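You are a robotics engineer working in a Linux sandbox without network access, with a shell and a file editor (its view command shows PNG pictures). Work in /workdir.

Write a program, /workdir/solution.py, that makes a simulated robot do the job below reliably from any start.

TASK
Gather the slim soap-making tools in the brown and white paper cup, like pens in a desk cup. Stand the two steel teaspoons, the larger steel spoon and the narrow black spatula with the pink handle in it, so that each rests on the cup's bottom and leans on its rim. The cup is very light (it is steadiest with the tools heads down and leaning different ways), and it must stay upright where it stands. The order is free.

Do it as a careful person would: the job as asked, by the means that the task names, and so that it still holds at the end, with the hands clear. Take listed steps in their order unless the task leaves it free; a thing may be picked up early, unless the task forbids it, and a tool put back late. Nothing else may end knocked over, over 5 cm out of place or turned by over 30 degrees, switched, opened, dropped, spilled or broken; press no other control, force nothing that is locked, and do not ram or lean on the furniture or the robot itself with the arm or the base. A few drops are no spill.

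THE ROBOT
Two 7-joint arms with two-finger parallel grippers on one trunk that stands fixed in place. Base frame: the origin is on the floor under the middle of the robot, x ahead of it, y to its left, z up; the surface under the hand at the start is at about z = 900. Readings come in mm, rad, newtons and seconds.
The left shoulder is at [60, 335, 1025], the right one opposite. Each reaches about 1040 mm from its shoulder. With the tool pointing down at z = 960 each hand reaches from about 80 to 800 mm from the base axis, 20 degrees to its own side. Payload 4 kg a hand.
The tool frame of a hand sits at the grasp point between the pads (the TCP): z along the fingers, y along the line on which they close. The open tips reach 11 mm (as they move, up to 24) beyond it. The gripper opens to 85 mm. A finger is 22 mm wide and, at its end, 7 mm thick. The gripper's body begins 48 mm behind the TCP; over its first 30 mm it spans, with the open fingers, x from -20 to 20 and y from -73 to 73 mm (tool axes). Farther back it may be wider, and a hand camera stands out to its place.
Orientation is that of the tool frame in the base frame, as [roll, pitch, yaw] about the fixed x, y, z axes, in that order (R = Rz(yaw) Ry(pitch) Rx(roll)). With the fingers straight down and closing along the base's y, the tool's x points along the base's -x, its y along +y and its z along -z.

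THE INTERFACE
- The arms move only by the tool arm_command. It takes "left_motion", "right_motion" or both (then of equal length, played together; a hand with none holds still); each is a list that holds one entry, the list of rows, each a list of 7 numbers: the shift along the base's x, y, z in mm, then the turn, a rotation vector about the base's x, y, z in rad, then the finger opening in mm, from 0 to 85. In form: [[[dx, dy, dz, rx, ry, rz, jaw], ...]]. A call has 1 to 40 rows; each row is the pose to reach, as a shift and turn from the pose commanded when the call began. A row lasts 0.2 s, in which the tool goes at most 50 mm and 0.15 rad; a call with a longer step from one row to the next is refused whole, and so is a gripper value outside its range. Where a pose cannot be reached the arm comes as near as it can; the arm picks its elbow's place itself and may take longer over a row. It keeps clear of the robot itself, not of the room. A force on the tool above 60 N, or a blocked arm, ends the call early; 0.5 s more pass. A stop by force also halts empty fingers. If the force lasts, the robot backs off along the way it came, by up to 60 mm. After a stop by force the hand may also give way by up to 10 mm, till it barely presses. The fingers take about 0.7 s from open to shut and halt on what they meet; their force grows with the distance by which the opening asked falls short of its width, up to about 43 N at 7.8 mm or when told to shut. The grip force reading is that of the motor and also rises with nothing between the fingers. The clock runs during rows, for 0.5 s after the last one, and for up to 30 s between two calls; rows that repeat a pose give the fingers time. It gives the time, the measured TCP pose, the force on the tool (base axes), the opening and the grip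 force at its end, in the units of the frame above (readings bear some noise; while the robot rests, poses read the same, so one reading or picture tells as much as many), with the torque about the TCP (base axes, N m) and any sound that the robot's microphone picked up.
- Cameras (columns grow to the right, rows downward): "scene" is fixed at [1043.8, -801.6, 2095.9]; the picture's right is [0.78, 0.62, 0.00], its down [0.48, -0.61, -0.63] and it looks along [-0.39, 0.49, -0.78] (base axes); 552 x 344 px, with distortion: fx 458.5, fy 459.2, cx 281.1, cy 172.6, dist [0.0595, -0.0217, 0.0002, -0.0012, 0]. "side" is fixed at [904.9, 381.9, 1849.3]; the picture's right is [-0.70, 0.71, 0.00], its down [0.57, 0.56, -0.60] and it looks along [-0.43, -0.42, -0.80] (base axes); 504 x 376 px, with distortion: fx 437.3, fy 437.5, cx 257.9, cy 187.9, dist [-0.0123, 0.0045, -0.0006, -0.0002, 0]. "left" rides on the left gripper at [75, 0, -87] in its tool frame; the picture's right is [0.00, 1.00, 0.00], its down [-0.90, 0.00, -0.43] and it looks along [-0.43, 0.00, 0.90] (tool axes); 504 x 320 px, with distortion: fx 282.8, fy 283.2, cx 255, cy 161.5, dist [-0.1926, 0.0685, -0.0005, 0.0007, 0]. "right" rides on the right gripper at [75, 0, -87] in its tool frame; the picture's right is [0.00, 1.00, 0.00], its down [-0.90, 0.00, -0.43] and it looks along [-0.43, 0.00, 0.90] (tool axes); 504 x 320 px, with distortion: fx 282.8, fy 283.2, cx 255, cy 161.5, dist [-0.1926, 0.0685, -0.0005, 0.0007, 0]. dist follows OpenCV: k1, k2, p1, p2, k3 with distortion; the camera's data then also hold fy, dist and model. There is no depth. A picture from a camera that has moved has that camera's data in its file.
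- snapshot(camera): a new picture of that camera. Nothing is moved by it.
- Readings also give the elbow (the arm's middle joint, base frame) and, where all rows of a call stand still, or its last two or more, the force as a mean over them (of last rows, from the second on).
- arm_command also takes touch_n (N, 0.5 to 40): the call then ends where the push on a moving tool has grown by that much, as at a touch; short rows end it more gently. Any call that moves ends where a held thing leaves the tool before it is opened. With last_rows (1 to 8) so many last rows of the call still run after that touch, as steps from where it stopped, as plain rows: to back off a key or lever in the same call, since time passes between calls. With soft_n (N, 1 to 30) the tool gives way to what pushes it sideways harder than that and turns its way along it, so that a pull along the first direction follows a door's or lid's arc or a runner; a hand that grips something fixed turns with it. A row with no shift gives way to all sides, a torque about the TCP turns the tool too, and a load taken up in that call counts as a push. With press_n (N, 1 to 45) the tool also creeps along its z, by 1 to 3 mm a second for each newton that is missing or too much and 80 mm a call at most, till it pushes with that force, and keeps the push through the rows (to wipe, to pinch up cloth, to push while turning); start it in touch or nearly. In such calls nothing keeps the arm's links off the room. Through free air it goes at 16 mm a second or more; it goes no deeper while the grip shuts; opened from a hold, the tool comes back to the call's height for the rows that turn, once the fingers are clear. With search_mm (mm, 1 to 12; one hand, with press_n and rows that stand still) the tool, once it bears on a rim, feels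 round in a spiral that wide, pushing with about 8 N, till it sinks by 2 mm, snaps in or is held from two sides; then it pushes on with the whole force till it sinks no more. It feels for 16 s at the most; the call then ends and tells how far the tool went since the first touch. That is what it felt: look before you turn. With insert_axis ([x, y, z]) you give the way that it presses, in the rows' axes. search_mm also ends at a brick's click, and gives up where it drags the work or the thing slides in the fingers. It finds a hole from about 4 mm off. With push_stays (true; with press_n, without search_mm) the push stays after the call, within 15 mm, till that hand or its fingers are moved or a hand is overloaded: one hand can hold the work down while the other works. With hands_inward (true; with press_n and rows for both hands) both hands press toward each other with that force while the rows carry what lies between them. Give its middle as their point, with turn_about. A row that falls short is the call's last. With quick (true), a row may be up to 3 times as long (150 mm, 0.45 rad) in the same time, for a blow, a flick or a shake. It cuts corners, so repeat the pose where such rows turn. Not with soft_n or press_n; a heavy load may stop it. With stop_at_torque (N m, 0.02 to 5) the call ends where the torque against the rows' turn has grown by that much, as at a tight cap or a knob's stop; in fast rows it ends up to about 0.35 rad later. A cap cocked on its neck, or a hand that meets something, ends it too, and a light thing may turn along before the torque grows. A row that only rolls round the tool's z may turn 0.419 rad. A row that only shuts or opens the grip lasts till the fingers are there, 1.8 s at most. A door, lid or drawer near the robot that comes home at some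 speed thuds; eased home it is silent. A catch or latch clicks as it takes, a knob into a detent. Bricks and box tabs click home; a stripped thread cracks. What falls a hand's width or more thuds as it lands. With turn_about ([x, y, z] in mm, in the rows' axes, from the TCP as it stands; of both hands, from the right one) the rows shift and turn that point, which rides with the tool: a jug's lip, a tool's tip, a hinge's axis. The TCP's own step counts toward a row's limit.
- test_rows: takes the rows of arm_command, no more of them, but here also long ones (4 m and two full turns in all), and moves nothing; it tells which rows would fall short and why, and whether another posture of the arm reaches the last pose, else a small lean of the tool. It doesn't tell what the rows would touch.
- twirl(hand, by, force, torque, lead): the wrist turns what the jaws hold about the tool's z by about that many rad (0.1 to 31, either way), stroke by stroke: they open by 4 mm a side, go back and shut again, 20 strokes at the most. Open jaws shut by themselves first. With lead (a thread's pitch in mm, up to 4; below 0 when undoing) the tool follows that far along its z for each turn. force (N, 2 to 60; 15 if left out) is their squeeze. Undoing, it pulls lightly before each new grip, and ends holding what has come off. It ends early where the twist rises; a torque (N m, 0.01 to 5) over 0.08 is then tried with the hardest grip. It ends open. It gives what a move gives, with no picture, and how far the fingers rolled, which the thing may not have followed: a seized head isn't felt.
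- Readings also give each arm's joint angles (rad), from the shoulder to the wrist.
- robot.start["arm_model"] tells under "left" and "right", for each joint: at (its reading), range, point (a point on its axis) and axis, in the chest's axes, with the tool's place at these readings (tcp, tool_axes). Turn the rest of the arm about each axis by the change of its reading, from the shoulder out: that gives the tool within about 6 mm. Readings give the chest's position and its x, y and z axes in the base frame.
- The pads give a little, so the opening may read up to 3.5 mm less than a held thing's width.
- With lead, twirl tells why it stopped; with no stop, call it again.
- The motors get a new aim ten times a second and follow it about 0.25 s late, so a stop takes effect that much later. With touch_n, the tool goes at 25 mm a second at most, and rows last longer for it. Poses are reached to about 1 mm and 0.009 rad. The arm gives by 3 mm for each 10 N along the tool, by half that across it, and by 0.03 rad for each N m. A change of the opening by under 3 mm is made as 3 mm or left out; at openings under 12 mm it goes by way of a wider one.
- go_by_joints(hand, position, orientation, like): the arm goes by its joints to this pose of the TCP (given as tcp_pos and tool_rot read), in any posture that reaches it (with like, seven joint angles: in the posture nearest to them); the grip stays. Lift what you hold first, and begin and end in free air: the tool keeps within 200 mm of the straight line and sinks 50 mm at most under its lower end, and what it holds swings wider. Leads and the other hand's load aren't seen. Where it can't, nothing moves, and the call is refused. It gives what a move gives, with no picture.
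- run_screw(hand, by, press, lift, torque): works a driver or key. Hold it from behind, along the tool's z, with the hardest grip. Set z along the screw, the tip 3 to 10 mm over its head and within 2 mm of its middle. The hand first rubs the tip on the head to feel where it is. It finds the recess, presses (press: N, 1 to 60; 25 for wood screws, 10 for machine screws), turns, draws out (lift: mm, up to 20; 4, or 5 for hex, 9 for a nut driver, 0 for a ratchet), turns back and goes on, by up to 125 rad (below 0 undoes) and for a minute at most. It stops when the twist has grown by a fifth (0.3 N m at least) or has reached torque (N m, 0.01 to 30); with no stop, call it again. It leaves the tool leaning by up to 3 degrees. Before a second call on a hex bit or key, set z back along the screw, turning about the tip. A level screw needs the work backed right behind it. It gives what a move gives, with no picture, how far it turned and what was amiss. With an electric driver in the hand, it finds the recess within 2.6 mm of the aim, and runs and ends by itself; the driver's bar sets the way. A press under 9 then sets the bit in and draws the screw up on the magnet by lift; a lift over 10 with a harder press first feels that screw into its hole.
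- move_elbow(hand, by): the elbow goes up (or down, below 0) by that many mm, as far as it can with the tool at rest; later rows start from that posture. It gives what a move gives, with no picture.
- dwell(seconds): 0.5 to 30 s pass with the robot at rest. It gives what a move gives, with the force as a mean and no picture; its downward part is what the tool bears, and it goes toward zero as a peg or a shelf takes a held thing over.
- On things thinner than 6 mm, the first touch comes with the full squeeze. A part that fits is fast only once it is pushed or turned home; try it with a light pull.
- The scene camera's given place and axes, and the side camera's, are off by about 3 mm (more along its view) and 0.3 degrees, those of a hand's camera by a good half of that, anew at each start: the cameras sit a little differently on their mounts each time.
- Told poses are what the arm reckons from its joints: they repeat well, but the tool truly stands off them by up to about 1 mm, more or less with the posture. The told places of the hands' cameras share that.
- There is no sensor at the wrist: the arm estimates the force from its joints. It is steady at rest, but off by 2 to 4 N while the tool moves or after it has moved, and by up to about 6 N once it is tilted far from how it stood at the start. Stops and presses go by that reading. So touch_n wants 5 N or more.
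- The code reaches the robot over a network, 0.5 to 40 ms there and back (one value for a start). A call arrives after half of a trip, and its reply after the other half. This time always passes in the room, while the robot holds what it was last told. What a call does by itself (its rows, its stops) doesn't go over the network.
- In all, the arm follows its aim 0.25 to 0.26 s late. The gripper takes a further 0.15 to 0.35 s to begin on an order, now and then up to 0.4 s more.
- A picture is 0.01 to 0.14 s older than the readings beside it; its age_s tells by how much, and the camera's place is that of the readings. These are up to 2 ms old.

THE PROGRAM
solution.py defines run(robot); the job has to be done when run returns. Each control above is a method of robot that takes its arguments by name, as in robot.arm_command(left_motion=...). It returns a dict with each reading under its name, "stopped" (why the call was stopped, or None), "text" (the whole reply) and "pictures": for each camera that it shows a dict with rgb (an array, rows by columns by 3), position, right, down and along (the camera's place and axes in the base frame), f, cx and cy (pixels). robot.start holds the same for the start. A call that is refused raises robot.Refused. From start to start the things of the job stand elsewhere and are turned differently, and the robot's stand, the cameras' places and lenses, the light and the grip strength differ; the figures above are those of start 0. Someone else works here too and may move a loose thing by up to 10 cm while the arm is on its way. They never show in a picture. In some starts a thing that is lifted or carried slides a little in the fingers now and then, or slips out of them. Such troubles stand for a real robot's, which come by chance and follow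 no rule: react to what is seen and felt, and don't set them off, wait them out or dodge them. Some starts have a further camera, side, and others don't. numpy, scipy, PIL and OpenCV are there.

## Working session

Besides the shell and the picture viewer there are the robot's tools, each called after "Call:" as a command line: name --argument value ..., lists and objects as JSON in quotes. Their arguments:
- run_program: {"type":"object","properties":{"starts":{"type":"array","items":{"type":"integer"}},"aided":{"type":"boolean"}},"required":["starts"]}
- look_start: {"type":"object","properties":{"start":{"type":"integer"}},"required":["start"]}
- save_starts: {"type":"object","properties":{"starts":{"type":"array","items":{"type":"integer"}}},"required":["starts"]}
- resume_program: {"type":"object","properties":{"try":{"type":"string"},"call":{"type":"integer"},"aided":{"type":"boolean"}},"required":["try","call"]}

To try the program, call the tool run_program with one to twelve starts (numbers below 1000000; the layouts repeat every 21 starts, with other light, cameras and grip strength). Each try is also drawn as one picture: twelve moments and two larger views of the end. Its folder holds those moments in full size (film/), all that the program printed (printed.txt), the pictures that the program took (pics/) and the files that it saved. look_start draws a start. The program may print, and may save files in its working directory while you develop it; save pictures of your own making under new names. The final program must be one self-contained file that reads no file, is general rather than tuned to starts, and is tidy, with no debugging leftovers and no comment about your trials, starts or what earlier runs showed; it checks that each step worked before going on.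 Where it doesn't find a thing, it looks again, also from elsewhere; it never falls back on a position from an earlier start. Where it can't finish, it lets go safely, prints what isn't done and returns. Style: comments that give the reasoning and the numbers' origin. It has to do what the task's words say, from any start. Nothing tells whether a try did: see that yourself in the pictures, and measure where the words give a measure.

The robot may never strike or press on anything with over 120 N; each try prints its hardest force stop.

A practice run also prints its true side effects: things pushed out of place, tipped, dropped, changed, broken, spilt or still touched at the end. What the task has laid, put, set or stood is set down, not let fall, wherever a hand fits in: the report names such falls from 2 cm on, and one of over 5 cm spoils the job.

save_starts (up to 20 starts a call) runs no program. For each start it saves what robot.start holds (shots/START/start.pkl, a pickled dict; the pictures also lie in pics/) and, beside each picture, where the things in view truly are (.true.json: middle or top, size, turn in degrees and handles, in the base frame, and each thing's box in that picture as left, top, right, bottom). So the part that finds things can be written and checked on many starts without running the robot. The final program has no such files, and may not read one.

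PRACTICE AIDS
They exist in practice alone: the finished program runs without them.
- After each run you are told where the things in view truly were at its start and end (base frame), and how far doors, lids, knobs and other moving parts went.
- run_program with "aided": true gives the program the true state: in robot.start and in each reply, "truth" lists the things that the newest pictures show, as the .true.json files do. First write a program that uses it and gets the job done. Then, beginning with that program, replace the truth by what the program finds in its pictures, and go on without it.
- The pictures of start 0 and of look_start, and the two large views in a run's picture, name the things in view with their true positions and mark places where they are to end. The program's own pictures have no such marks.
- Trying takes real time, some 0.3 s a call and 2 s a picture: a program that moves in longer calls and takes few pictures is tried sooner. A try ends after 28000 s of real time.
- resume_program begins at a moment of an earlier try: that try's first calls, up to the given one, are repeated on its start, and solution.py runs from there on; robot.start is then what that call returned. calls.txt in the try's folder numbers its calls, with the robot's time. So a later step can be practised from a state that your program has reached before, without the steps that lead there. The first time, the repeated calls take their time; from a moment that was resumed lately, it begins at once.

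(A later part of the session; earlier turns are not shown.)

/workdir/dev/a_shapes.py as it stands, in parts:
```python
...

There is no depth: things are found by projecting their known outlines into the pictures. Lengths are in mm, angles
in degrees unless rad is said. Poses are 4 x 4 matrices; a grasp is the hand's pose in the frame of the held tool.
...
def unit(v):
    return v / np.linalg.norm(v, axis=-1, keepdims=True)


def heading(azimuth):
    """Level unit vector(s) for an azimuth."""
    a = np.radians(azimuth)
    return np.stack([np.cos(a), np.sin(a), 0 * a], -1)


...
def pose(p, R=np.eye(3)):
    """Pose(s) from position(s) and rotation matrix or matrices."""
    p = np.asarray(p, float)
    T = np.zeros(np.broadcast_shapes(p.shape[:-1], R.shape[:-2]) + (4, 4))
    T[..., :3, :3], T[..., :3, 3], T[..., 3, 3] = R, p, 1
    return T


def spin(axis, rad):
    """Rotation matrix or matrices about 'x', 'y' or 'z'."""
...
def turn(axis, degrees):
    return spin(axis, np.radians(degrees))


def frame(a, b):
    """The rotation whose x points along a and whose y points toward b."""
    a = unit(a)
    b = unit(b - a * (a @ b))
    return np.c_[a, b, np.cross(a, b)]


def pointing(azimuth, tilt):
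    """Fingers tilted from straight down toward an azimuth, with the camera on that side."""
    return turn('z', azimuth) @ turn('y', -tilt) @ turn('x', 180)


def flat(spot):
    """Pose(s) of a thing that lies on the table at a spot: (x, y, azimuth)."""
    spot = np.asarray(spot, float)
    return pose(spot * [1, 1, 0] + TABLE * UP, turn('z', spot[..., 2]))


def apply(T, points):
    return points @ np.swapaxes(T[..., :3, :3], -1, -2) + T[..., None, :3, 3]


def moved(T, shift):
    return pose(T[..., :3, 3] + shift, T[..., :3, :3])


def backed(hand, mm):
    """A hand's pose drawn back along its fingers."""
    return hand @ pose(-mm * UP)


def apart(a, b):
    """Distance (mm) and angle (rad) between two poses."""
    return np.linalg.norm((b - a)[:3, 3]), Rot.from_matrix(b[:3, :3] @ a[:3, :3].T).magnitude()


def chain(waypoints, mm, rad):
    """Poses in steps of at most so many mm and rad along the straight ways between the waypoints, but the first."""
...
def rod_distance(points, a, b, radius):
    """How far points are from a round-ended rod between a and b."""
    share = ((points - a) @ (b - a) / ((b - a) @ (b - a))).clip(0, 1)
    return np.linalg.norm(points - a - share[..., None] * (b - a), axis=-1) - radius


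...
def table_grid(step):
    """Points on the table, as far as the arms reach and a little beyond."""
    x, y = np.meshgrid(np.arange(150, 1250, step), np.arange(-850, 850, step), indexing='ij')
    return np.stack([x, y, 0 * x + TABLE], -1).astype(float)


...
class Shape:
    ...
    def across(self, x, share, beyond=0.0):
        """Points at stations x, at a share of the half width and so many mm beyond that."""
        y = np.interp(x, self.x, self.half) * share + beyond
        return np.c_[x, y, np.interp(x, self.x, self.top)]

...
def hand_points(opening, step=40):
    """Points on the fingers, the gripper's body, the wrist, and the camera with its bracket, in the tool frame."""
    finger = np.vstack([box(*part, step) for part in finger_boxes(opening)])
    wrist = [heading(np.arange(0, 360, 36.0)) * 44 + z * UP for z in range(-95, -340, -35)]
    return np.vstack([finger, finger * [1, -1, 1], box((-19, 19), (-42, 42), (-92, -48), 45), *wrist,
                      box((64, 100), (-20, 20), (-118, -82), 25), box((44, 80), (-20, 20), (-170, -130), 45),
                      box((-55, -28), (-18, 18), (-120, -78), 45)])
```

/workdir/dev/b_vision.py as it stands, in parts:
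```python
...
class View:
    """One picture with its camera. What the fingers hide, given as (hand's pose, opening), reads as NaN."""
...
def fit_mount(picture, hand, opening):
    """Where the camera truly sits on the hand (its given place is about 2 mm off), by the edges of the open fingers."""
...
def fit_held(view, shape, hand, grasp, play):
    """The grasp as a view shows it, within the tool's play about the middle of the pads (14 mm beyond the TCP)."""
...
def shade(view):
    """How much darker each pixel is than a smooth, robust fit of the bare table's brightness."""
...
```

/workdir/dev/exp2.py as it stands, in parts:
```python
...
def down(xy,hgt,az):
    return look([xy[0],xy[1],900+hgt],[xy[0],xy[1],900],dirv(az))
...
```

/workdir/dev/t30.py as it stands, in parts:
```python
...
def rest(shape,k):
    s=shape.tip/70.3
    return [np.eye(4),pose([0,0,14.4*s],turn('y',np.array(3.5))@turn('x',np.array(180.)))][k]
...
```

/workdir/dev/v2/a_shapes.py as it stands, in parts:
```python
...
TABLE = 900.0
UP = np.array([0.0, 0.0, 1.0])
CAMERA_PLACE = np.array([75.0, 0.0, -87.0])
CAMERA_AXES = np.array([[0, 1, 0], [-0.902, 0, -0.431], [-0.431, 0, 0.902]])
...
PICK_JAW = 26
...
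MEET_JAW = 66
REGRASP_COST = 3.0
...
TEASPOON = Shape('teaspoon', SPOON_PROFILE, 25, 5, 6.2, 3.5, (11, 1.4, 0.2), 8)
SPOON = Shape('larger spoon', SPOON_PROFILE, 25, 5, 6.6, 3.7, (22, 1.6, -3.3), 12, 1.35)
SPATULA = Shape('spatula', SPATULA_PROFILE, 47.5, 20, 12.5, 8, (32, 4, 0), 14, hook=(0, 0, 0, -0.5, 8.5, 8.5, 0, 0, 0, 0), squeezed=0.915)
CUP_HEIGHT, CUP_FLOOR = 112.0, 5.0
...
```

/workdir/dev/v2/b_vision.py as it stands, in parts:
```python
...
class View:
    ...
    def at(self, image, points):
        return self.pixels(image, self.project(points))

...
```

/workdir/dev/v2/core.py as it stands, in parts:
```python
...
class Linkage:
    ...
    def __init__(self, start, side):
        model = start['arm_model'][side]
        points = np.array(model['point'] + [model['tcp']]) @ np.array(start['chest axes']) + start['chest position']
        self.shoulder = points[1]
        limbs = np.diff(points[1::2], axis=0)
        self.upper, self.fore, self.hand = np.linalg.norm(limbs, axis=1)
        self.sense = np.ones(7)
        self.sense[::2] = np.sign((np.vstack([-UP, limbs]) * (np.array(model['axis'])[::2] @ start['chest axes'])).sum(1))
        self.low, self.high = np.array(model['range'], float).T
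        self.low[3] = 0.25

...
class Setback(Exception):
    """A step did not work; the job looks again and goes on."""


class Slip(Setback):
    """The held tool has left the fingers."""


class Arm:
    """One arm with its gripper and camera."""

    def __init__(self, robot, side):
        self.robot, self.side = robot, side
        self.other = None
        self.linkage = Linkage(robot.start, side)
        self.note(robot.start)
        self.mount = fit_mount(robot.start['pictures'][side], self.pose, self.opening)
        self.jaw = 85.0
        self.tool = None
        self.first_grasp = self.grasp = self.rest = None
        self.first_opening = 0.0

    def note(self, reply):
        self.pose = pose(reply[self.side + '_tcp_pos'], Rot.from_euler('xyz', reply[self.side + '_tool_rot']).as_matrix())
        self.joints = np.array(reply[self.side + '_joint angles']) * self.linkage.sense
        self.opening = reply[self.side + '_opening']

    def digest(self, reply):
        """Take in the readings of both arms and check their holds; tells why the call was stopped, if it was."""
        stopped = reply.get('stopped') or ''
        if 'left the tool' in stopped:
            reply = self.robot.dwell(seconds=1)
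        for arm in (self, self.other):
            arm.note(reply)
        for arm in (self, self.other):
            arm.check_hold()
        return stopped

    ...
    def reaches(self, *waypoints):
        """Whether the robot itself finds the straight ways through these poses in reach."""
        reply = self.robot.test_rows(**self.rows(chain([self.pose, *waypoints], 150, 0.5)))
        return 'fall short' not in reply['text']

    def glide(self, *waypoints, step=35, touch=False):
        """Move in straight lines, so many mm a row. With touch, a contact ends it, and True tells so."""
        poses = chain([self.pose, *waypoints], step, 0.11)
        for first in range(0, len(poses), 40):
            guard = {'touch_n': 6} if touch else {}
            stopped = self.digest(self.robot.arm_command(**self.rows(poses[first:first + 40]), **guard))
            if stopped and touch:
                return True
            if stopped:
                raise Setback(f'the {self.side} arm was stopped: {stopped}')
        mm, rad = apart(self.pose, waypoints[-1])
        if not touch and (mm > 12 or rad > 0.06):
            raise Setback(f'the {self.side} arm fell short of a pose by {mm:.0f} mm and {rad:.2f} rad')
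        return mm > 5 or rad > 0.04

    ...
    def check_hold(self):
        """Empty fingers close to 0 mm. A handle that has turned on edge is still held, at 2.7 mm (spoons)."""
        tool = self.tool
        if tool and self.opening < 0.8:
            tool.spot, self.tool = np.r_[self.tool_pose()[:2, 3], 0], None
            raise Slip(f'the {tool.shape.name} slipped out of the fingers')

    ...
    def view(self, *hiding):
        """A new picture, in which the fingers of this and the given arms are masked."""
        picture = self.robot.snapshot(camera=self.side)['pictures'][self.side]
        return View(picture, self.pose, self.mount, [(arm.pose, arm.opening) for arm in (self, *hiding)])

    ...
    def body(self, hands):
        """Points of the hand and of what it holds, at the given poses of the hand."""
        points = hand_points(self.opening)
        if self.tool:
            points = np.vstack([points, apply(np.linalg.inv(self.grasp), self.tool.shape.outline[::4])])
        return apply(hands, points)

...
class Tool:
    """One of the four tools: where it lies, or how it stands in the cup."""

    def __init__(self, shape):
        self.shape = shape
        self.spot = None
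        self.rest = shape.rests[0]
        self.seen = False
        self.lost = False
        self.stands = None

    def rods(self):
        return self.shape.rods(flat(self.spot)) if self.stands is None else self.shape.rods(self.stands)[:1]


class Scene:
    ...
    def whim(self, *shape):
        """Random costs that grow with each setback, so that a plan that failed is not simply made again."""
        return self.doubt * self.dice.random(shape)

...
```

```bash
cd /workdir/dev
cat > c_arm.py <<'E'


# The arms

class Linkage:
    """An arm as ball, hinge and ball, sized from the robot's arm model, to judge many poses and postures at once."""

    SWIVELS = np.radians(np.arange(-60, 61, 12.0))  # the elbow's places round the line from shoulder to wrist

    def __init__(self, start, side):
        model, chest = start['arm_model'][side], np.array(start['chest axes'])
        points = np.array(model['point'] + [model['tcp']]) @ chest + start['chest position']
        self.shoulder = points[1]
        limbs = np.diff(points[1::2], axis=0)
        self.upper, self.fore, self.hand = np.linalg.norm(limbs, axis=1)
        # The joints that twist a limb may count either way round it.
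        self.sense = np.ones(7)
        self.sense[::2] = np.sign((np.vstack([-UP, limbs]) * (np.array(model['axis'])[::2] @ chest)).sum(1))
        self.low, self.high = np.array(model['range'], float).T
        self.low[3] = 0.25  # the elbow always stays a little bent, and to one side

    def forward(self, q):
        """The hand's pose(s) for joint angles."""
        upper = spin('z', -q[..., 0]) @ spin('y', q[..., 1])
        fore = upper @ spin('z', q[..., 2]) @ spin('y', q[..., 3])
        R = fore @ spin('z', q[..., 4]) @ spin('y', q[..., 5]) @ spin('z', q[..., 6] + np.pi)
        return pose(self.shoulder + self.upper * upper[..., 2] + self.fore * fore[..., 2] + self.hand * R[..., 2], R)

    def elbow(self, q):
        return self.shoulder + self.upper * (spin('z', -q[..., 0]) @ spin('y', q[..., 1]))[..., 2]

    def postures(self, T):
        """Joint angles [..., posture, joint] for each elbow place and both bends of the wrist, and their strain."""
        T = T[..., None, :, :]
        line = T[..., :3, 3] - self.hand * T[..., :3, 2] - self.shoulder
        span = np.linalg.norm(line, axis=-1, keepdims=True)
        line = line / span
        left = unit(np.cross(UP, line))
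        out = np.cos(self.SWIVELS)[:, None] * np.cross(line, left) + np.sin(self.SWIVELS)[:, None] * left
        cos = ((self.upper ** 2 + span ** 2 - self.fore ** 2) / (2 * self.upper * span)).clip(-1, 1)
        upper, hinge = cos * line + np.sqrt(1 - cos ** 2) * out, np.cross(out, line)
        ahead = np.where((upper[..., :2] * line[..., :2]).sum(-1) < 0, -1, 1)
        q1 = -np.arctan2(ahead * upper[..., 1], ahead * upper[..., 0])
        q2 = ahead * np.arccos(upper[..., 2].clip(-1, 1))
        R = spin('z', -q1) @ spin('y', q2)
        q3 = np.arctan2(-(hinge * R[..., 0]).sum(-1), (hinge * R[..., 1]).sum(-1))
        cos = (span[..., 0] ** 2 - self.upper ** 2 - self.fore ** 2) / (2 * self.upper * self.fore)
        q4 = np.arccos(cos.clip(-1, 1))
        M = np.swapaxes(R @ spin('z', q3) @ spin('y', q4), -1, -2) @ T[..., :3, :3]
        q = np.concatenate([np.stack(np.broadcast_arrays(
            q1, q2, q3, q4, np.arctan2(s * M[..., 1, 2], s * M[..., 0, 2]), s * np.arccos(M[..., 2, 2].clip(-1, 1)),
            np.arctan2(-s * M[..., 2, 1], s * M[..., 2, 0])), -1) for s in (1, -1)], -2)
        # Straight rows fall short near a joint's stop and with the wrist stretched; the elbow stays over all things.
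        room = np.minimum(q - self.low, self.high - q)
        strain = 2 * ((1 - room / 0.45).clip(0) ** 2).sum(-1) + 2 * (1 - np.abs(q[..., 5]) / 0.4).clip(0) ** 2 \
            + 0.5 * np.tile(self.SWIVELS, 2) ** 2 + 0.3 * (np.abs(q[..., 4]) - 1.6).clip(0)
        elbow = np.tile(self.shoulder[2] + self.upper * upper[..., 2], 2)
        return q, np.where((room.min(-1) > 0.08) & (elbow > TABLE + 270), strain, np.inf)

    def follow(self, path):
        """Like postures, for paths [..., step]: the angles at each step, and each posture's worst strain on the way."""
        q, strain = self.postures(path)
        flips = np.abs(np.diff(q[..., 4:], axis=-3)).max((-1, -3), initial=0) >= 1.2
        return q, np.where(flips, np.inf, strain.max(-2))


class Setback(Exception):
    """A step did not work; the job looks again and goes on."""


class Slip(Setback):
    """The held tool has left the fingers."""


class Arm:
    """One arm with its gripper and camera."""

    def __init__(self, robot, side):
        self.robot, self.side = robot, side
        self.other = None
        self.linkage = Linkage(robot.start, side)
        self.sign = np.sign(self.linkage.shoulder[1])  # of y on this arm's side
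        self.note(robot.start)
        self.mount = fit_mount(robot.start['pictures'][side], self.pose, self.opening)
        self.jaw = FULL_JAW  # the opening asked for
        self.tool = self.rest = self.grasp = self.first_grasp = self.first_opening = None

    def note(self, reply):
        R = Rot.from_euler('xyz', reply[self.side + '_tool_rot']).as_matrix()
        self.pose = pose(reply[self.side + '_tcp_pos'], R)
        self.joints = np.array(reply[self.side + '_joint angles']) * self.linkage.sense
        self.opening = reply[self.side + '_opening']

    def digest(self, reply):
        """Take in the readings of both arms and check their holds; tells why the call was stopped, if it was."""
        stopped = reply.get('stopped') or ''
        if 'left the tool' in stopped:
            reply = self.robot.dwell(seconds=1)  # empty fingers need 0.7 s to shut
        for arm in (self, self.other):
            arm.note(reply)
        for arm in (self, self.other):
            arm.check_hold()
        return stopped

    def rows(self, poses):
        swings = Rot.from_matrix(poses[:, :3, :3] @ self.pose[:3, :3].T).as_rotvec()
        rows = np.c_[poses[:, :3, 3] - self.pose[:3, 3], swings, np.full(len(poses), self.jaw)]
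        return {self.side + '_motion': [rows.tolist()]}

    def reaches(self, *waypoints):
        """Whether the robot itself finds the straight ways through these poses in reach."""
        reply = self.robot.test_rows(**self.rows(chain([self.pose, *waypoints], 150, 0.5)))
        return 'fall short' not in reply['text']

    def glide(self, *waypoints, step=35, touch=False):
        """Move in straight lines, so many mm a row. With touch, a contact ends it, and True tells so."""
        poses = chain([self.pose, *waypoints], step, 0.11)
        guard = {'touch_n': 6} if touch else {}  # just over the force reading's error
        for first in range(0, len(poses), 40):
            stopped = self.digest(self.robot.arm_command(**self.rows(poses[first:first + 40]), **guard))
            if stopped and touch:
                return True
            if stopped:
                raise Setback(f'the {self.side} arm was stopped: {stopped}')
        mm, rad = apart(self.pose, waypoints[-1])
        if not touch and (mm > 12 or rad > 0.06):
            raise Setback(f'the {self.side} arm fell short of a pose by {mm:.0f} mm and {rad:.2f} rad')
        return mm > 5 or rad > 0.04

    def swing(self, target, joints):
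        """Move by the joints to a pose, in the posture nearest to the given one; if refused, by rows on that way."""
        angles = Rot.from_matrix(target[:3, :3]).as_euler('xyz')
        try:
            reply = self.robot.go_by_joints(hand=self.side, position=target[:3, 3].tolist(),
                                            orientation=angles.tolist(), like=(joints * self.linkage.sense).tolist())
        except self.robot.Refused:
            self.glide(*self.linkage.forward(np.linspace(self.joints, joints, 10)[1:-1]), target)
            return
        stopped = self.digest(reply)
        if stopped:
            raise Setback(f'the {self.side} arm was stopped: {stopped}')

    def grip(self, jaw, rows=2):
        self.jaw = float(jaw)
        self.digest(self.robot.arm_command(**self.rows(np.array([self.pose] * rows))))

    def take(self, tool, grasp, rest):
        """Note a hold, and how the tool would come to lie if this hand laid it down."""
        self.tool, self.rest = tool, rest
        self.grasp = self.first_grasp = grasp
        self.first_opening = self.opening

    def on_edge(self):
        """Whether a handle held by its edges has rolled in the fingers: it is about half as thick as wide."""
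        return self.opening < 0.62 * self.first_opening

    def check_hold(self):
        tool = self.tool
        if tool and self.opening < EMPTY:
            tool.spot, self.tool = np.r_[self.tool_pose()[:2, 3], 0], None  # where the search for it begins
            raise Slip(f'the {tool.shape.name} slipped out of the fingers')

    def tool_pose(self):
        return self.pose @ np.linalg.inv(self.grasp)

    def view(self, *hiding):
        """A new picture, in which the fingers of this and the given arms are masked."""
        picture = self.robot.snapshot(camera=self.side)['pictures'][self.side]
        return View(picture, self.pose, self.mount, [(arm.pose, arm.opening) for arm in (self, *hiding)])

    def refit(self, view, play):
        """Correct the grasp for what the tool has slid in the fingers."""
        self.grasp = fit_held(view, self.tool.shape, self.pose, self.first_grasp, play)

    def body(self, hands):
        """Points of the hand and of what it holds, at the given poses of the hand."""
        points = hand_points(self.opening)
        if self.tool:
            points = np.vstack([points, apply(np.linalg.inv(self.grasp), self.tool.shape.outline[::4])])
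        return apply(hands, points)

    def distance(self, points, hand=None):
        """The least distance of each set of points from this arm and its tool, now or with the hand at a pose."""
        hand, g = self.pose if hand is None else hand, self.opening / 2
        # Rods that enclose the pads, the fingers, their linkage, the camera and the wrist; then the two long limbs.
        parts = [((0, -g - 3, 10), (0, g + 3, 10), 16), ((0, -g - 10, -20), (0, g + 10, -20), 22),
                 ((0, -48, -55), (0, 48, -55), 27), ((82, 0, -100), (60, 0, -150), 32),
                 ((0, 0, -90), (0, 0, -self.linkage.hand), 48)]
        rods = [(*apply(hand, np.array([a, b], float)), radius) for a, b, radius in parts]
        wrist, elbow = rods[-1][1], self.linkage.elbow(self.joints)
        rods += [(wrist, elbow, 52), (elbow, self.linkage.shoulder, 55)]
        if self.tool:
            rods += self.tool.shape.rods(hand @ np.linalg.inv(self.grasp))
        return np.min([rod_distance(points, *rod) for rod in rods], 0).min(-1)


# What is known of the table

class Tool:
    """One of the four tools: where it lies, or how it stands in the cup."""

    def __init__(self, shape):
        self.shape = shape
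        self.spot = None  # where it was last seen or let go
        self.rest = shape.rests[0]  # face up or down
        self.seen = False  # it is known to lie at its spot
        self.lost = False  # a search of the whole table did not find it
        self.stands = None  # its pose in the cup

    def rods(self):
        return self.shape.rods(flat(self.spot)) if self.stands is None else self.shape.rods(self.stands)[:1]


class Scene:
    """The cup, the tools and the footprints of everything else on the table (the clutter)."""

    STEP = 5
    TALLEST = 180  # heights can't be seen, so all clutter counts as tall as the bottles

    def __init__(self):
        self.tools = [Tool(shape) for shape in (TEASPOON, TEASPOON, SPOON, SPATULA)]
        self.cup = None
        self.grid = table_grid(self.STEP)
        self.gap = np.full(self.grid.shape[:2], np.inf)  # from each cell to the nearest clutter; below 0 within it
        self.edge = 0.0  # the x of the table's near edge
        self.doubt = 0.0
        self.dice = np.random.default_rng(0)

    def whim(self, n):
        """Random costs that grow with each setback, so that a plan that failed is not simply made again."""
        return self.doubt * self.dice.random(n)

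    def lying(self):
        return [tool for tool in self.tools if tool.seen]

    def move_cup(self, place):
        for tool in self.tools:
            if tool.stands is not None:
                tool.stands = moved(tool.stands, np.r_[place - self.cup, 0])
        self.cup = place

    def map_clutter(self, views):
        """A cell is taken where most views show it darker than the table, or coloured; shadows move and drop out."""
        foot, layers = np.r_[self.cup, TABLE], []
        for view in views:
            # A view tells nothing of the strip that the cup hides from it.
            beyond = view.pos + (foot + CUP_HEIGHT * UP - view.pos) / (1 - CUP_HEIGHT / (view.pos[2] - TABLE))
            layer = np.array([view.at(image, self.grid) for image in (shade(view), view.colour)])
            layers.append(np.where(rod_distance(self.grid, foot, beyond, 62) > 0, layer, np.nan))
        from_cup = np.linalg.norm(self.grid - foot, axis=-1)
        dark, coloured = np.ma.median(np.ma.masked_invalid(layers), axis=0).filled(np.nan) > 0.12
        unseen = np.isnan(layers).all((0, 1)) & (from_cup > 160)
        taken = dark | ndimage.binary_opening(coloured, np.ones((9, 9))) | unseen  # under 45 mm, colour is a stain
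        # The table begins where the rows in front of the robot become mostly free, and stay so for 45 mm.
        free = 1 - taken[:, np.abs(self.grid[0, :, 1]) < 350].mean(1)
        front = np.argmax(ndimage.minimum_filter1d(free, 9, origin=-4) > 0.6)
        self.edge = self.grid[front, 0, 0]
        taken[:front + 2] = False
        # The cup and the tools have models of their own, and what is under 35 mm across is a mark or a shadow.
        taken &= from_cup > 80
        for tool in self.lying():
            for rod in tool.rods():
                taken &= rod_distance(self.grid, *rod) > 16
        taken = ndimage.binary_opening(ndimage.binary_closing(taken, iterations=2), iterations=3)
        taken = ndimage.binary_fill_holes(taken)
        self.gap = self.STEP * (ndimage.distance_transform_edt(~taken) - ndimage.distance_transform_edt(taken))

    def gap_under(self, points):
        cells = np.rint((points - self.grid[0, 0]) / self.STEP).astype(int)
        return self.gap[cells[..., 0].clip(0, self.gap.shape[0] - 1), cells[..., 1].clip(0, self.gap.shape[1] - 1)]

    def from_clutter(self, points):
        """The least distance of each set of points from the clutter."""
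        return np.maximum(self.gap_under(points), points[..., 2] - TABLE - self.TALLEST).min(-1)

    def from_things(self, points, but=None):
        """The least distance of each set of points from the cup and the tools, but for one."""
        room = np.full(points.shape[:-1], np.inf)
        if self.cup is not None:
            beside = np.linalg.norm(points[..., :2] - self.cup, axis=-1) - 45
            room = np.maximum(beside, points[..., 2] - TABLE - CUP_HEIGHT)
        for tool in self.tools:
            if tool is not but and (tool.seen or tool.stands is not None):
                for rod in tool.rods():
                    room = np.minimum(room, rod_distance(points, *rod))
        return room.min(-1)

    def clearance(self, points, but=None):
        return np.minimum(self.from_clutter(points), self.from_things(points, but))

    def fall_risk(self, hands, grasp):
        """For a tool that would slip here: 0 over bare table, about 1 over the table's edge, the clutter or the cup."""
        middle = (hands @ np.linalg.inv(grasp))[..., :3, 3]
        room = [middle[..., 0] - self.edge, self.gap_under(middle) + 40,
                np.linalg.norm(middle[..., :2] - self.cup, axis=-1)]
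        return (1 - np.min(room, 0) / 100).clip(0, 2)

    def could_lie(self, shape, spot):
        """Whether a find lies on the open table, and not on the clutter, the cup or a tool that is known."""
        axis = apply(flat(spot), shape.across(np.linspace(shape.end, shape.tip, 12), 0))
        on_tools = [np.min([rod_distance(axis, *rod) for rod in tool.rods()], 0) < 10 for tool in self.lying()]
        on_cup = self.cup is not None and np.linalg.norm(axis[:, :2] - self.cup, axis=1).min() <= 30
        on_table = abs(spot[1]) < 800 and (self.gap_under(axis) > 0).mean() > 0.6
        return on_table and not on_cup and all(on.mean() < 0.3 for on in on_tools)
E
cat > d_plan.py <<'E'


# Planning. Each plan is the cheapest of many candidates. Costs are scaled so that 1 is a mild drawback: a third of
# the wanted clearance missing, a joint within 0.13 rad of its stop, or half a metre more to go.

def crowding(clearance, wanted):
    """Cost of a clearance under the wanted one: 1 at two thirds of it, 9 at none."""
    return (3 * (1 - clearance / wanted)).clip(0) ** 2


def cheapest(arm, paths, costs):
    """Of paths [n, step] with their costs, the best one for an arm: (cost, index, joint angles at its first pose)."""
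    q, strain = arm.linkage.follow(paths)
    total = strain + costs[:, None] + 0.02 * np.abs(q[:, 0] - arm.joints).sum(-1)
    i, k = np.unravel_index(total.argmin(), total.shape)
    return total[i, k], i, q[i, 0, k]


def looking(target, R, distance, above):
    """Poses, turned as R, that have the target so far from the camera, and by that slope above its axis."""
    sight = unit(np.array([0, -above, 1]) @ CAMERA_AXES)
    return pose(target - R @ CAMERA_PLACE - np.reshape(distance, (-1, 1)) * (R @ sight), R)


def table_grasp(shape, tilt, camera):
    """The grasp of a lying tool at its balance point, tilted toward its head, the camera on that side (1) or not (-1).

    The lowest corner of the shut pads, which are 22 mm wide, is 0.5 mm over the table."""
    R = pointing(0, tilt) if camera > 0 else pointing(180, -tilt)
    corner = -11 * R[:, 0] * np.sign(R[2, 0])
    along = shape.balance - 11 * np.sign(tilt) * max(1 - abs(tilt) / 45, 0)
    return pose(np.array([along, 0, 0.5]) - TIP * R[:, 2] - corner, R)


def face_grasp(shape, angle, side):
    """The grasp by the faces of the handle's end, from one side, with the fingers at an angle to the handle."""
    fingers = heading(side * angle)
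    return shape.hold @ pose((shape.over - TIP) * fingers, np.c_[heading(side * (angle + 90)), side * UP, fingers])


def pick_paths(arm, hands, ease, pull):
    """For each pose on a lying tool: a hover, a pose aside and one above to look from, and that pose itself.

    The hover is eased by a share toward a tilt that suits the arm, and pulled so many mm toward its shoulder."""
    outward = unit((hands[:, :3, 3] - arm.linkage.shoulder) * [1, 1, 0])
    swing = Rot.from_rotvec(np.cross(hands[:, :3, 2], unit(0.5 * outward - UP)) * ease).as_matrix()
    hover = pose(hands[:, :3, 3] + (120 + 60 * ease) * UP - pull * outward, swing @ hands[:, :3, :3])
    aside = -hands[:, :3, 1] * np.sign((hands[:, :3, 1] * outward).sum(1, keepdims=True) + 1e-9)
    return np.stack([hover, moved(hands, 100 * UP + 70 * aside), moved(hands, 45 * UP), hands], 1)


def pick_crowding(scene, tool, paths, grasp):
    """The cost of what is near the hand on these paths, and near the tool as it is lifted to the hover."""
    hands = np.concatenate([paths, (paths[:, :1] + paths[:, 2:3]) / 2], 1)
    points = apply(hands, hand_points(PICK_JAW))
    load = apply(hands[:, [0, 4]] @ np.linalg.inv(grasp), tool.shape.outline[::6])
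    return crowding(scene.from_clutter(points).min(1), 45) + 2 * crowding(scene.from_things(points, tool).min(1), 25) \
        + 0.5 * crowding(scene.clearance(load, tool).min(1), 20) + scene.fall_risk(paths[:, 0], grasp)


def plan_pick(scene, arm, tool, grasp, spot):
    """The best way down to a grasp of the tool at a spot: (cost, path, joint angles at the hover)."""
    kinds = [(ease, pull) for ease in (0, 0.4, 0.8) for pull in (0, 70, -70)]
    paths = np.concatenate([pick_paths(arm, flat([spot]) @ grasp, *kind) for kind in kinds])
    costs = pick_crowding(scene, tool, paths, grasp) + [0.3 * ease + abs(pull) / 300 for ease, pull in kinds]
    cost, i, q = cheapest(arm, paths, costs + scene.whim(len(kinds)))
    return cost, paths[i], q


def best_pick(scene, arm, tool):
    """The arm's best way to take a lying tool: (cost, grasp). Tilts go mostly the way that lifts the camera."""
    options = []
    for camera in (1, -1):
        for tilt in camera * np.array([-12, 1, 15, 30, 42, 54]):
            grasp = table_grasp(tool.shape, tilt, camera)
            cost = plan_pick(scene, arm, tool, grasp, tool.spot)[0]
            options.append((cost + abs(tilt) / 40 + 0.2 * (camera > 0), grasp))
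    return min(options, key=lambda option: option[0])


class Slot:
    """A tool's place in the cup.

    foot: where its tip stands, from the cup's middle
    lean, back: the azimuths to which it leans and to which its back faces
    gap: how far from the rim its handle is let go, so that the hand never pushes the cup with it
    """

    def __init__(self, shape, foot, lean, back, gap):
        self.shape, self.foot, self.lean, self.back, self.gap = shape, np.array([*foot, 0.0]), lean, back, gap

    def turned(self, by, mirror):
        foot = turn('z', by) @ (self.foot * [1, mirror, 0])
        return Slot(self.shape, foot[:2], by + mirror * self.lean, by + mirror * self.back, self.gap)

    def placed(self, cup, R, lift):
        """The tool turned as R, with its tip at the foot and its lowest point so far over the cup's bottom."""
        tip = self.shape.across([self.shape.tip], 0)[0]
        lowest = ((self.shape.outline - tip) @ R.T)[:, 2].min()
        return pose(np.r_[cup, TABLE + CUP_FLOOR + lift - lowest] + self.foot - R @ tip, R)

    def leaning(self, cup, gap=0.0, lift=0.0):
        """The tool with its handle so far from the inside of the rim and its tip so far over the bottom."""
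        shape, twist = self.shape, np.radians(self.lean - self.back)
        radius = CUP_RIM - 1.7 - gap - abs(np.sin(twist)) * shape.half[2]
        rise = heading(self.lean) * radius + (CUP_HEIGHT - 1 - CUP_FLOOR) * UP - self.foot
        tip, touch = shape.across([shape.tip, shape.tip - np.linalg.norm(rise)], 0)
        touch[2] -= 2 * np.cos(twist)  # the handle's back, not its top, meets the rim
        return self.placed(cup, frame(rise, heading(self.back)) @ frame(touch - tip, -UP).T, lift)

    def way_in(self, cup):
        """The tool's poses on the way in: upright beside the cup, over it and 2 mm over its bottom; then leaning."""
        bottom = self.placed(cup, frame(-UP, heading(self.back)) @ frame(np.eye(3)[0], -UP).T, 2.0)
        along = heading(self.back + 90)
        beside = moved(bottom, 150 * UP - 110 * along * np.sign(along[0]))
        return np.array([beside, moved(bottom, 130 * UP), bottom, self.leaning(cup, self.gap, 2.0)])


# The slots in the order of filling, short tools first so that the hand stays above those that are in. The teaspoons
# lean to one side and the larger spoon, which weighs about as much as both, to the other. The flat spatula goes down
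# between them and leans along that gap, either way. Packed so, each head passes the others by 5 mm or more.
LAYOUT = [[Slot(TEASPOON, (8.7, -13.8), -50, -46, 9)],
          [Slot(TEASPOON, (-6.3, -7.5), -92, -84, 9)],
          [Slot(SPOON, (0, 9), 73, 82, 4)],
          [Slot(SPATULA, (7, 1.5), 168, 84, 4), Slot(SPATULA, (-8.5, 1.9), -8, 84, 4)]]


def plan_entries(scene, arm, slots, grasps):
    """For each grasp, the best way into one of the slots: (cost, slot, joint angles beside the cup)."""
    ways, points, plans = np.array([slot.way_in(scene.cup) for slot in slots]), hand_points(15), []
    behind_pads = points[:, 2] < -30
    for grasp in grasps:
        body = apply(ways @ grasp, points)
        costs = crowding(scene.from_clutter(body).min(1), 40) + crowding(body[..., 2].min((1, 2)) - TABLE, 50) \
            + crowding(scene.from_things(body[:, :, behind_pads]).min(1), 25)
        cost, i, q = cheapest(arm, ways @ grasp, costs + scene.whim(len(slots)))
        plans.append((cost, slots[i], q))
    return plans


def plan_holds(scene, arm, slots):
    """(cost, grasp) of the holds with which the arm can stand a tool in one of the slots, the best first."""
    kinds = [(angle, side) for angle in (45, 55, 65, 75, 85) for side in (1, -1)]
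    grasps = [face_grasp(slots[0].shape, *kind) for kind in kinds]
    plans = plan_entries(scene, arm, slots, grasps)
    costs = [plan[0] + abs(angle - 55) / 60 for plan, (angle, _) in zip(plans, kinds)]
    return [(costs[i], grasps[i]) for i in np.argsort(costs) if np.isfinite(costs[i])]


def hold_cost(scene, arm, slots):
    """The best hold's cost. A tool's top faces the hand that gives it, so a slot that turns it about costs more."""
    facing = np.sign(heading(slots[0].back)[1]) == arm.sign
    return min([cost for cost, _ in plan_holds(scene, arm, slots)], default=np.inf) + 0.6 * (not facing)


def plan_layout(scene, arms):
    """The slots, turned and mirrored as a whole so that the arms reach them best."""
    picks = {(tool, arm): min(best_pick(scene, arm, tool)[0], REGRASP_COST) for tool in scene.lying() for arm in arms}

    def cost(giver, slots):
        pick = np.mean([picks.get((tool, giver), 0) for tool in scene.tools if tool.shape is slots[0].shape])
        return pick + min(hold_cost(scene, giver.other, slots), 100)

    layouts = [[[slot.turned(by, mirror) for slot in slots] for slots in LAYOUT]
               for by in np.arange(-30, 31, 10.0) for mirror in (1, -1)]
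    return min(layouts, key=lambda layout: sum(min(cost(arm, slots) for arm in arms) for slots in layout))


def plan_meeting(scene, giver, slots):
    """Where the giver's tool changes hands: (cost, its pose, the taker's grasp, the giver's and the taker's joints)."""
    taker, tool = giver.other, giver.tool
    # Low over bare table, where a slip does no harm; best with the head hanging down, where its weight twists least.
    places = np.array([(x, y, TABLE + 100) for x in range(400, 761, 60) for y in range(-240, 241, 60)], float)
    way = np.linalg.norm(places - giver.pose[:3, 3], axis=1) / 800
    way += np.linalg.norm(places[:, :2] - [500, 0], axis=1) / 500
    price = way + 3 * scene.fall_risk(pose(places), np.eye(4)) + crowding(scene.clearance(places[:, None], tool), 150)
    kinds = np.array([(i, rise, azimuth, pitch, roll) for i in np.argsort(price)[:5] for rise in (0, 50)
                      for azimuth in range(0, 360, 20) for pitch in (10, 30, 50, 70) for roll in (-30, 0, 30)])
    i, rise, azimuth, pitch, roll = kinds.T
    lift = rise + (tool.shape.tip * np.sin(np.radians(pitch)) - 60).clip(0)  # the tip stays 40 mm over the table
    R = turn('z', azimuth) @ turn('y', pitch) @ turn('x', roll + 180 * (giver.rest[2, 2] < 0))
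    poses = pose(places[i] + lift[:, None] * UP, R)
    costs = price[i] + rise / 120 + (70 - pitch) / 120 + np.abs(roll) / 150 + scene.whim(len(poses))

    def add(arm, grasp, poses, costs):
        """The indices of the poses that suit this arm too, with their new costs and its joint angles."""
        hands = poses @ grasp
        q, strain = arm.linkage.follow(np.stack([backed(hands, 60), hands], 1))
        strain = strain + 0.05 * np.abs(q[:, 0] - arm.joints).sum(-1)
        costs = costs + strain.min(1)
        keep = np.flatnonzero(np.isfinite(costs))
        body = apply(hands[keep], hand_points(MEET_JAW))
        costs = costs[keep] + crowding(scene.clearance(body, tool), 40) + crowding(body[..., 2].min(1) - TABLE, 40)
        return keep, costs, q[keep, 1, strain[keep].argmin(1)]

    keep, costs, giving = add(giver, giver.grasp, poses, costs)
    poses = poses[keep]
    fingers, plans = cKDTree(apply(giver.grasp, hand_points(PICK_JAW, 10))), [(np.inf, None, None, None, None)]
    for hold, grasp in plan_holds(scene, taker, slots)[:3]:
        room = fingers.query(apply(grasp, hand_points(MEET_JAW, 10)))[0].min()
        keep, totals, taking = add(taker, grasp, poses, costs + hold + 2 * crowding(room, 22))
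        # Each wrist keeps to its own side, so the forearms never cross.
        wrists = [backed(poses[keep] @ g, giver.linkage.hand)[:, 1, 3] for g in (giver.grasp, grasp)]
        totals += crowding((wrists[0] - wrists[1]) * giver.sign, 300)
        if len(keep):
            k = totals.argmin()
            plans.append((totals[k], poses[keep[k]], grasp, giving[keep[k]], taking[k]))
    return min(plans, key=lambda plan: plan[0])


def plan_watch(scene, eye, slot):
    """A pose from which the free arm sees the cup and the face of the tool over it: (cost, pose, joint angles)."""
    arm, rim = eye.other, np.r_[scene.cup, TABLE + CUP_HEIGHT]
    kinds = np.array([(off, elevation, far, roll) for off in range(-60, 61, 15) for elevation in (30, 42, 54)
                      for far in (270, 330, 400) for roll in range(-180, 180, 30)], float)
    off, elevation, far, roll = kinds.T
    facing = slot.back + 180 * (heading(slot.back)[1] * eye.sign > 0)
    rolls = Rot.from_rotvec(roll[:, None] * CAMERA_AXES[2], degrees=True).as_matrix()
    # The camera looks 25.5 degrees under the fingers.
    poses = looking(rim, pointing(facing + off, 90 - elevation + 25.5) @ rolls, far, 0.08)
    body = apply(poses, hand_points(FULL_JAW))
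    sight = rim + np.linspace(0.3, 1, 8)[:, None] * (apply(poses, CAMERA_PLACE[None]) - rim)
    costs = (off / 45) ** 2 + np.abs(elevation - 42) / 30 + far / 150 + np.abs(roll) / 600 + scene.whim(len(poses))
    costs += crowding(scene.clearance(body), 50) + crowding(body[..., 2].min(1) - TABLE, 60)
    for hand in slot.way_in(scene.cup) @ arm.grasp:
        costs += crowding(arm.distance(body, hand), 70) + crowding(arm.distance(sight, hand), 35)
    cost, i, q = cheapest(eye, poses[:, None], costs)
    return cost, poses[i], q


def plan_rest(scene, arm):
    """A free spot, in easy reach of both arms, where the arm can lay its tool down: (cost, spot)."""
    tool, grasp = arm.tool, arm.rest @ arm.grasp
    x, y, azimuth = np.meshgrid(np.arange(380, 760, 50.0), np.arange(-350, 351, 50.0), np.arange(-180, 180, 30.0))
    spots = np.c_[x.ravel(), y.ravel(), azimuth.ravel()]
    outline = apply(flat(spots), tool.shape.outline[::6])
    room = np.minimum(scene.clearance(outline, tool), outline[..., 0].min(1) - scene.edge - 25)
    spots, room = spots[room > 30], room[room > 30]
    if not len(spots):
        return np.inf, None
    paths = pick_paths(arm, flat(spots) @ grasp, 0.4, 0)
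    q, strain = arm.linkage.follow(paths)
    total = (strain + 0.05 * np.abs(q[:, 0] - arm.joints).sum(-1)).min(-1) + 0.3 * crowding(room, 90) \
        + np.linalg.norm(spots[:, :2] - [500, 0], axis=1) / 200
    fit = np.isfinite(total)
    total[fit] += pick_crowding(scene, tool, paths[fit], grasp)
    return total.min(), spots[total.argmin()]


def plan_route(scene, arm, goal):
    """A clear way by the joints to a goal posture: (mm of clearance that it lacks, postures from here to there).

    The straight way comes first, then ways through one posture that lies ever farther off it."""
    def judge(q):
        """The hand's places on ways through these postures, each way's least clearance and its worst fall risk."""
        hands = arm.linkage.forward(q)
        points = arm.body(hands)
        wrist = backed(hands, arm.linkage.hand)[..., None, :3, 3]
        forearm = wrist + np.linspace(0, 1, 5)[:, None] * (arm.linkage.elbow(q)[..., None, :] - wrist)
        room = np.min([scene.clearance(points, arm.tool), points[..., 2].min(-1) - TABLE - 20,
                       arm.other.distance(points), arm.other.distance(forearm) - 50], 0)
        risk = scene.fall_risk(hands, arm.grasp) if arm.tool else 0 * room
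        return hands[..., :3, 3], room.min(-1), risk.max(-1)

    start, shares = arm.joints, np.linspace(0, 1, 12)[:, None]
    _, end_room, end_risk = judge(np.array([start, goal]))  # no way can be better than its ends
    middle, options = (start + goal) / 2, []
    for spread, n in ((0, 1), (0.15, 40), (0.35, 80), (0.6, 80)):
        vias = middle + spread * scene.dice.normal(size=(n, 1, 7))
        vias = vias.clip(arm.linkage.low + 0.1, arm.linkage.high - 0.1)
        places, room, risk = judge(np.concatenate([start + shares * (vias - start), vias + shares * (goal - vias)], 1))
        lack = (min(40, end_room - 3) - room).clip(0) + 50 * (places[..., 0].min(1) < 200)  # or too near the trunk
        fault = lack + 10 * (risk - end_risk - 0.15).clip(0)
        length = np.linalg.norm(np.diff(places, axis=1), axis=-1).sum(1)
        cost = fault + length / 500 + np.abs(vias[:, 0] - middle).sum(1) / 3
        i = cost.argmin()
        options.append((cost[i], lack[i], [start, vias[i, 0], goal] if spread else [start, goal]))
        if fault[i] == 0:
            break
    return min(options, key=lambda option: option[0])[1:]
E
```

```text
(no output)
```

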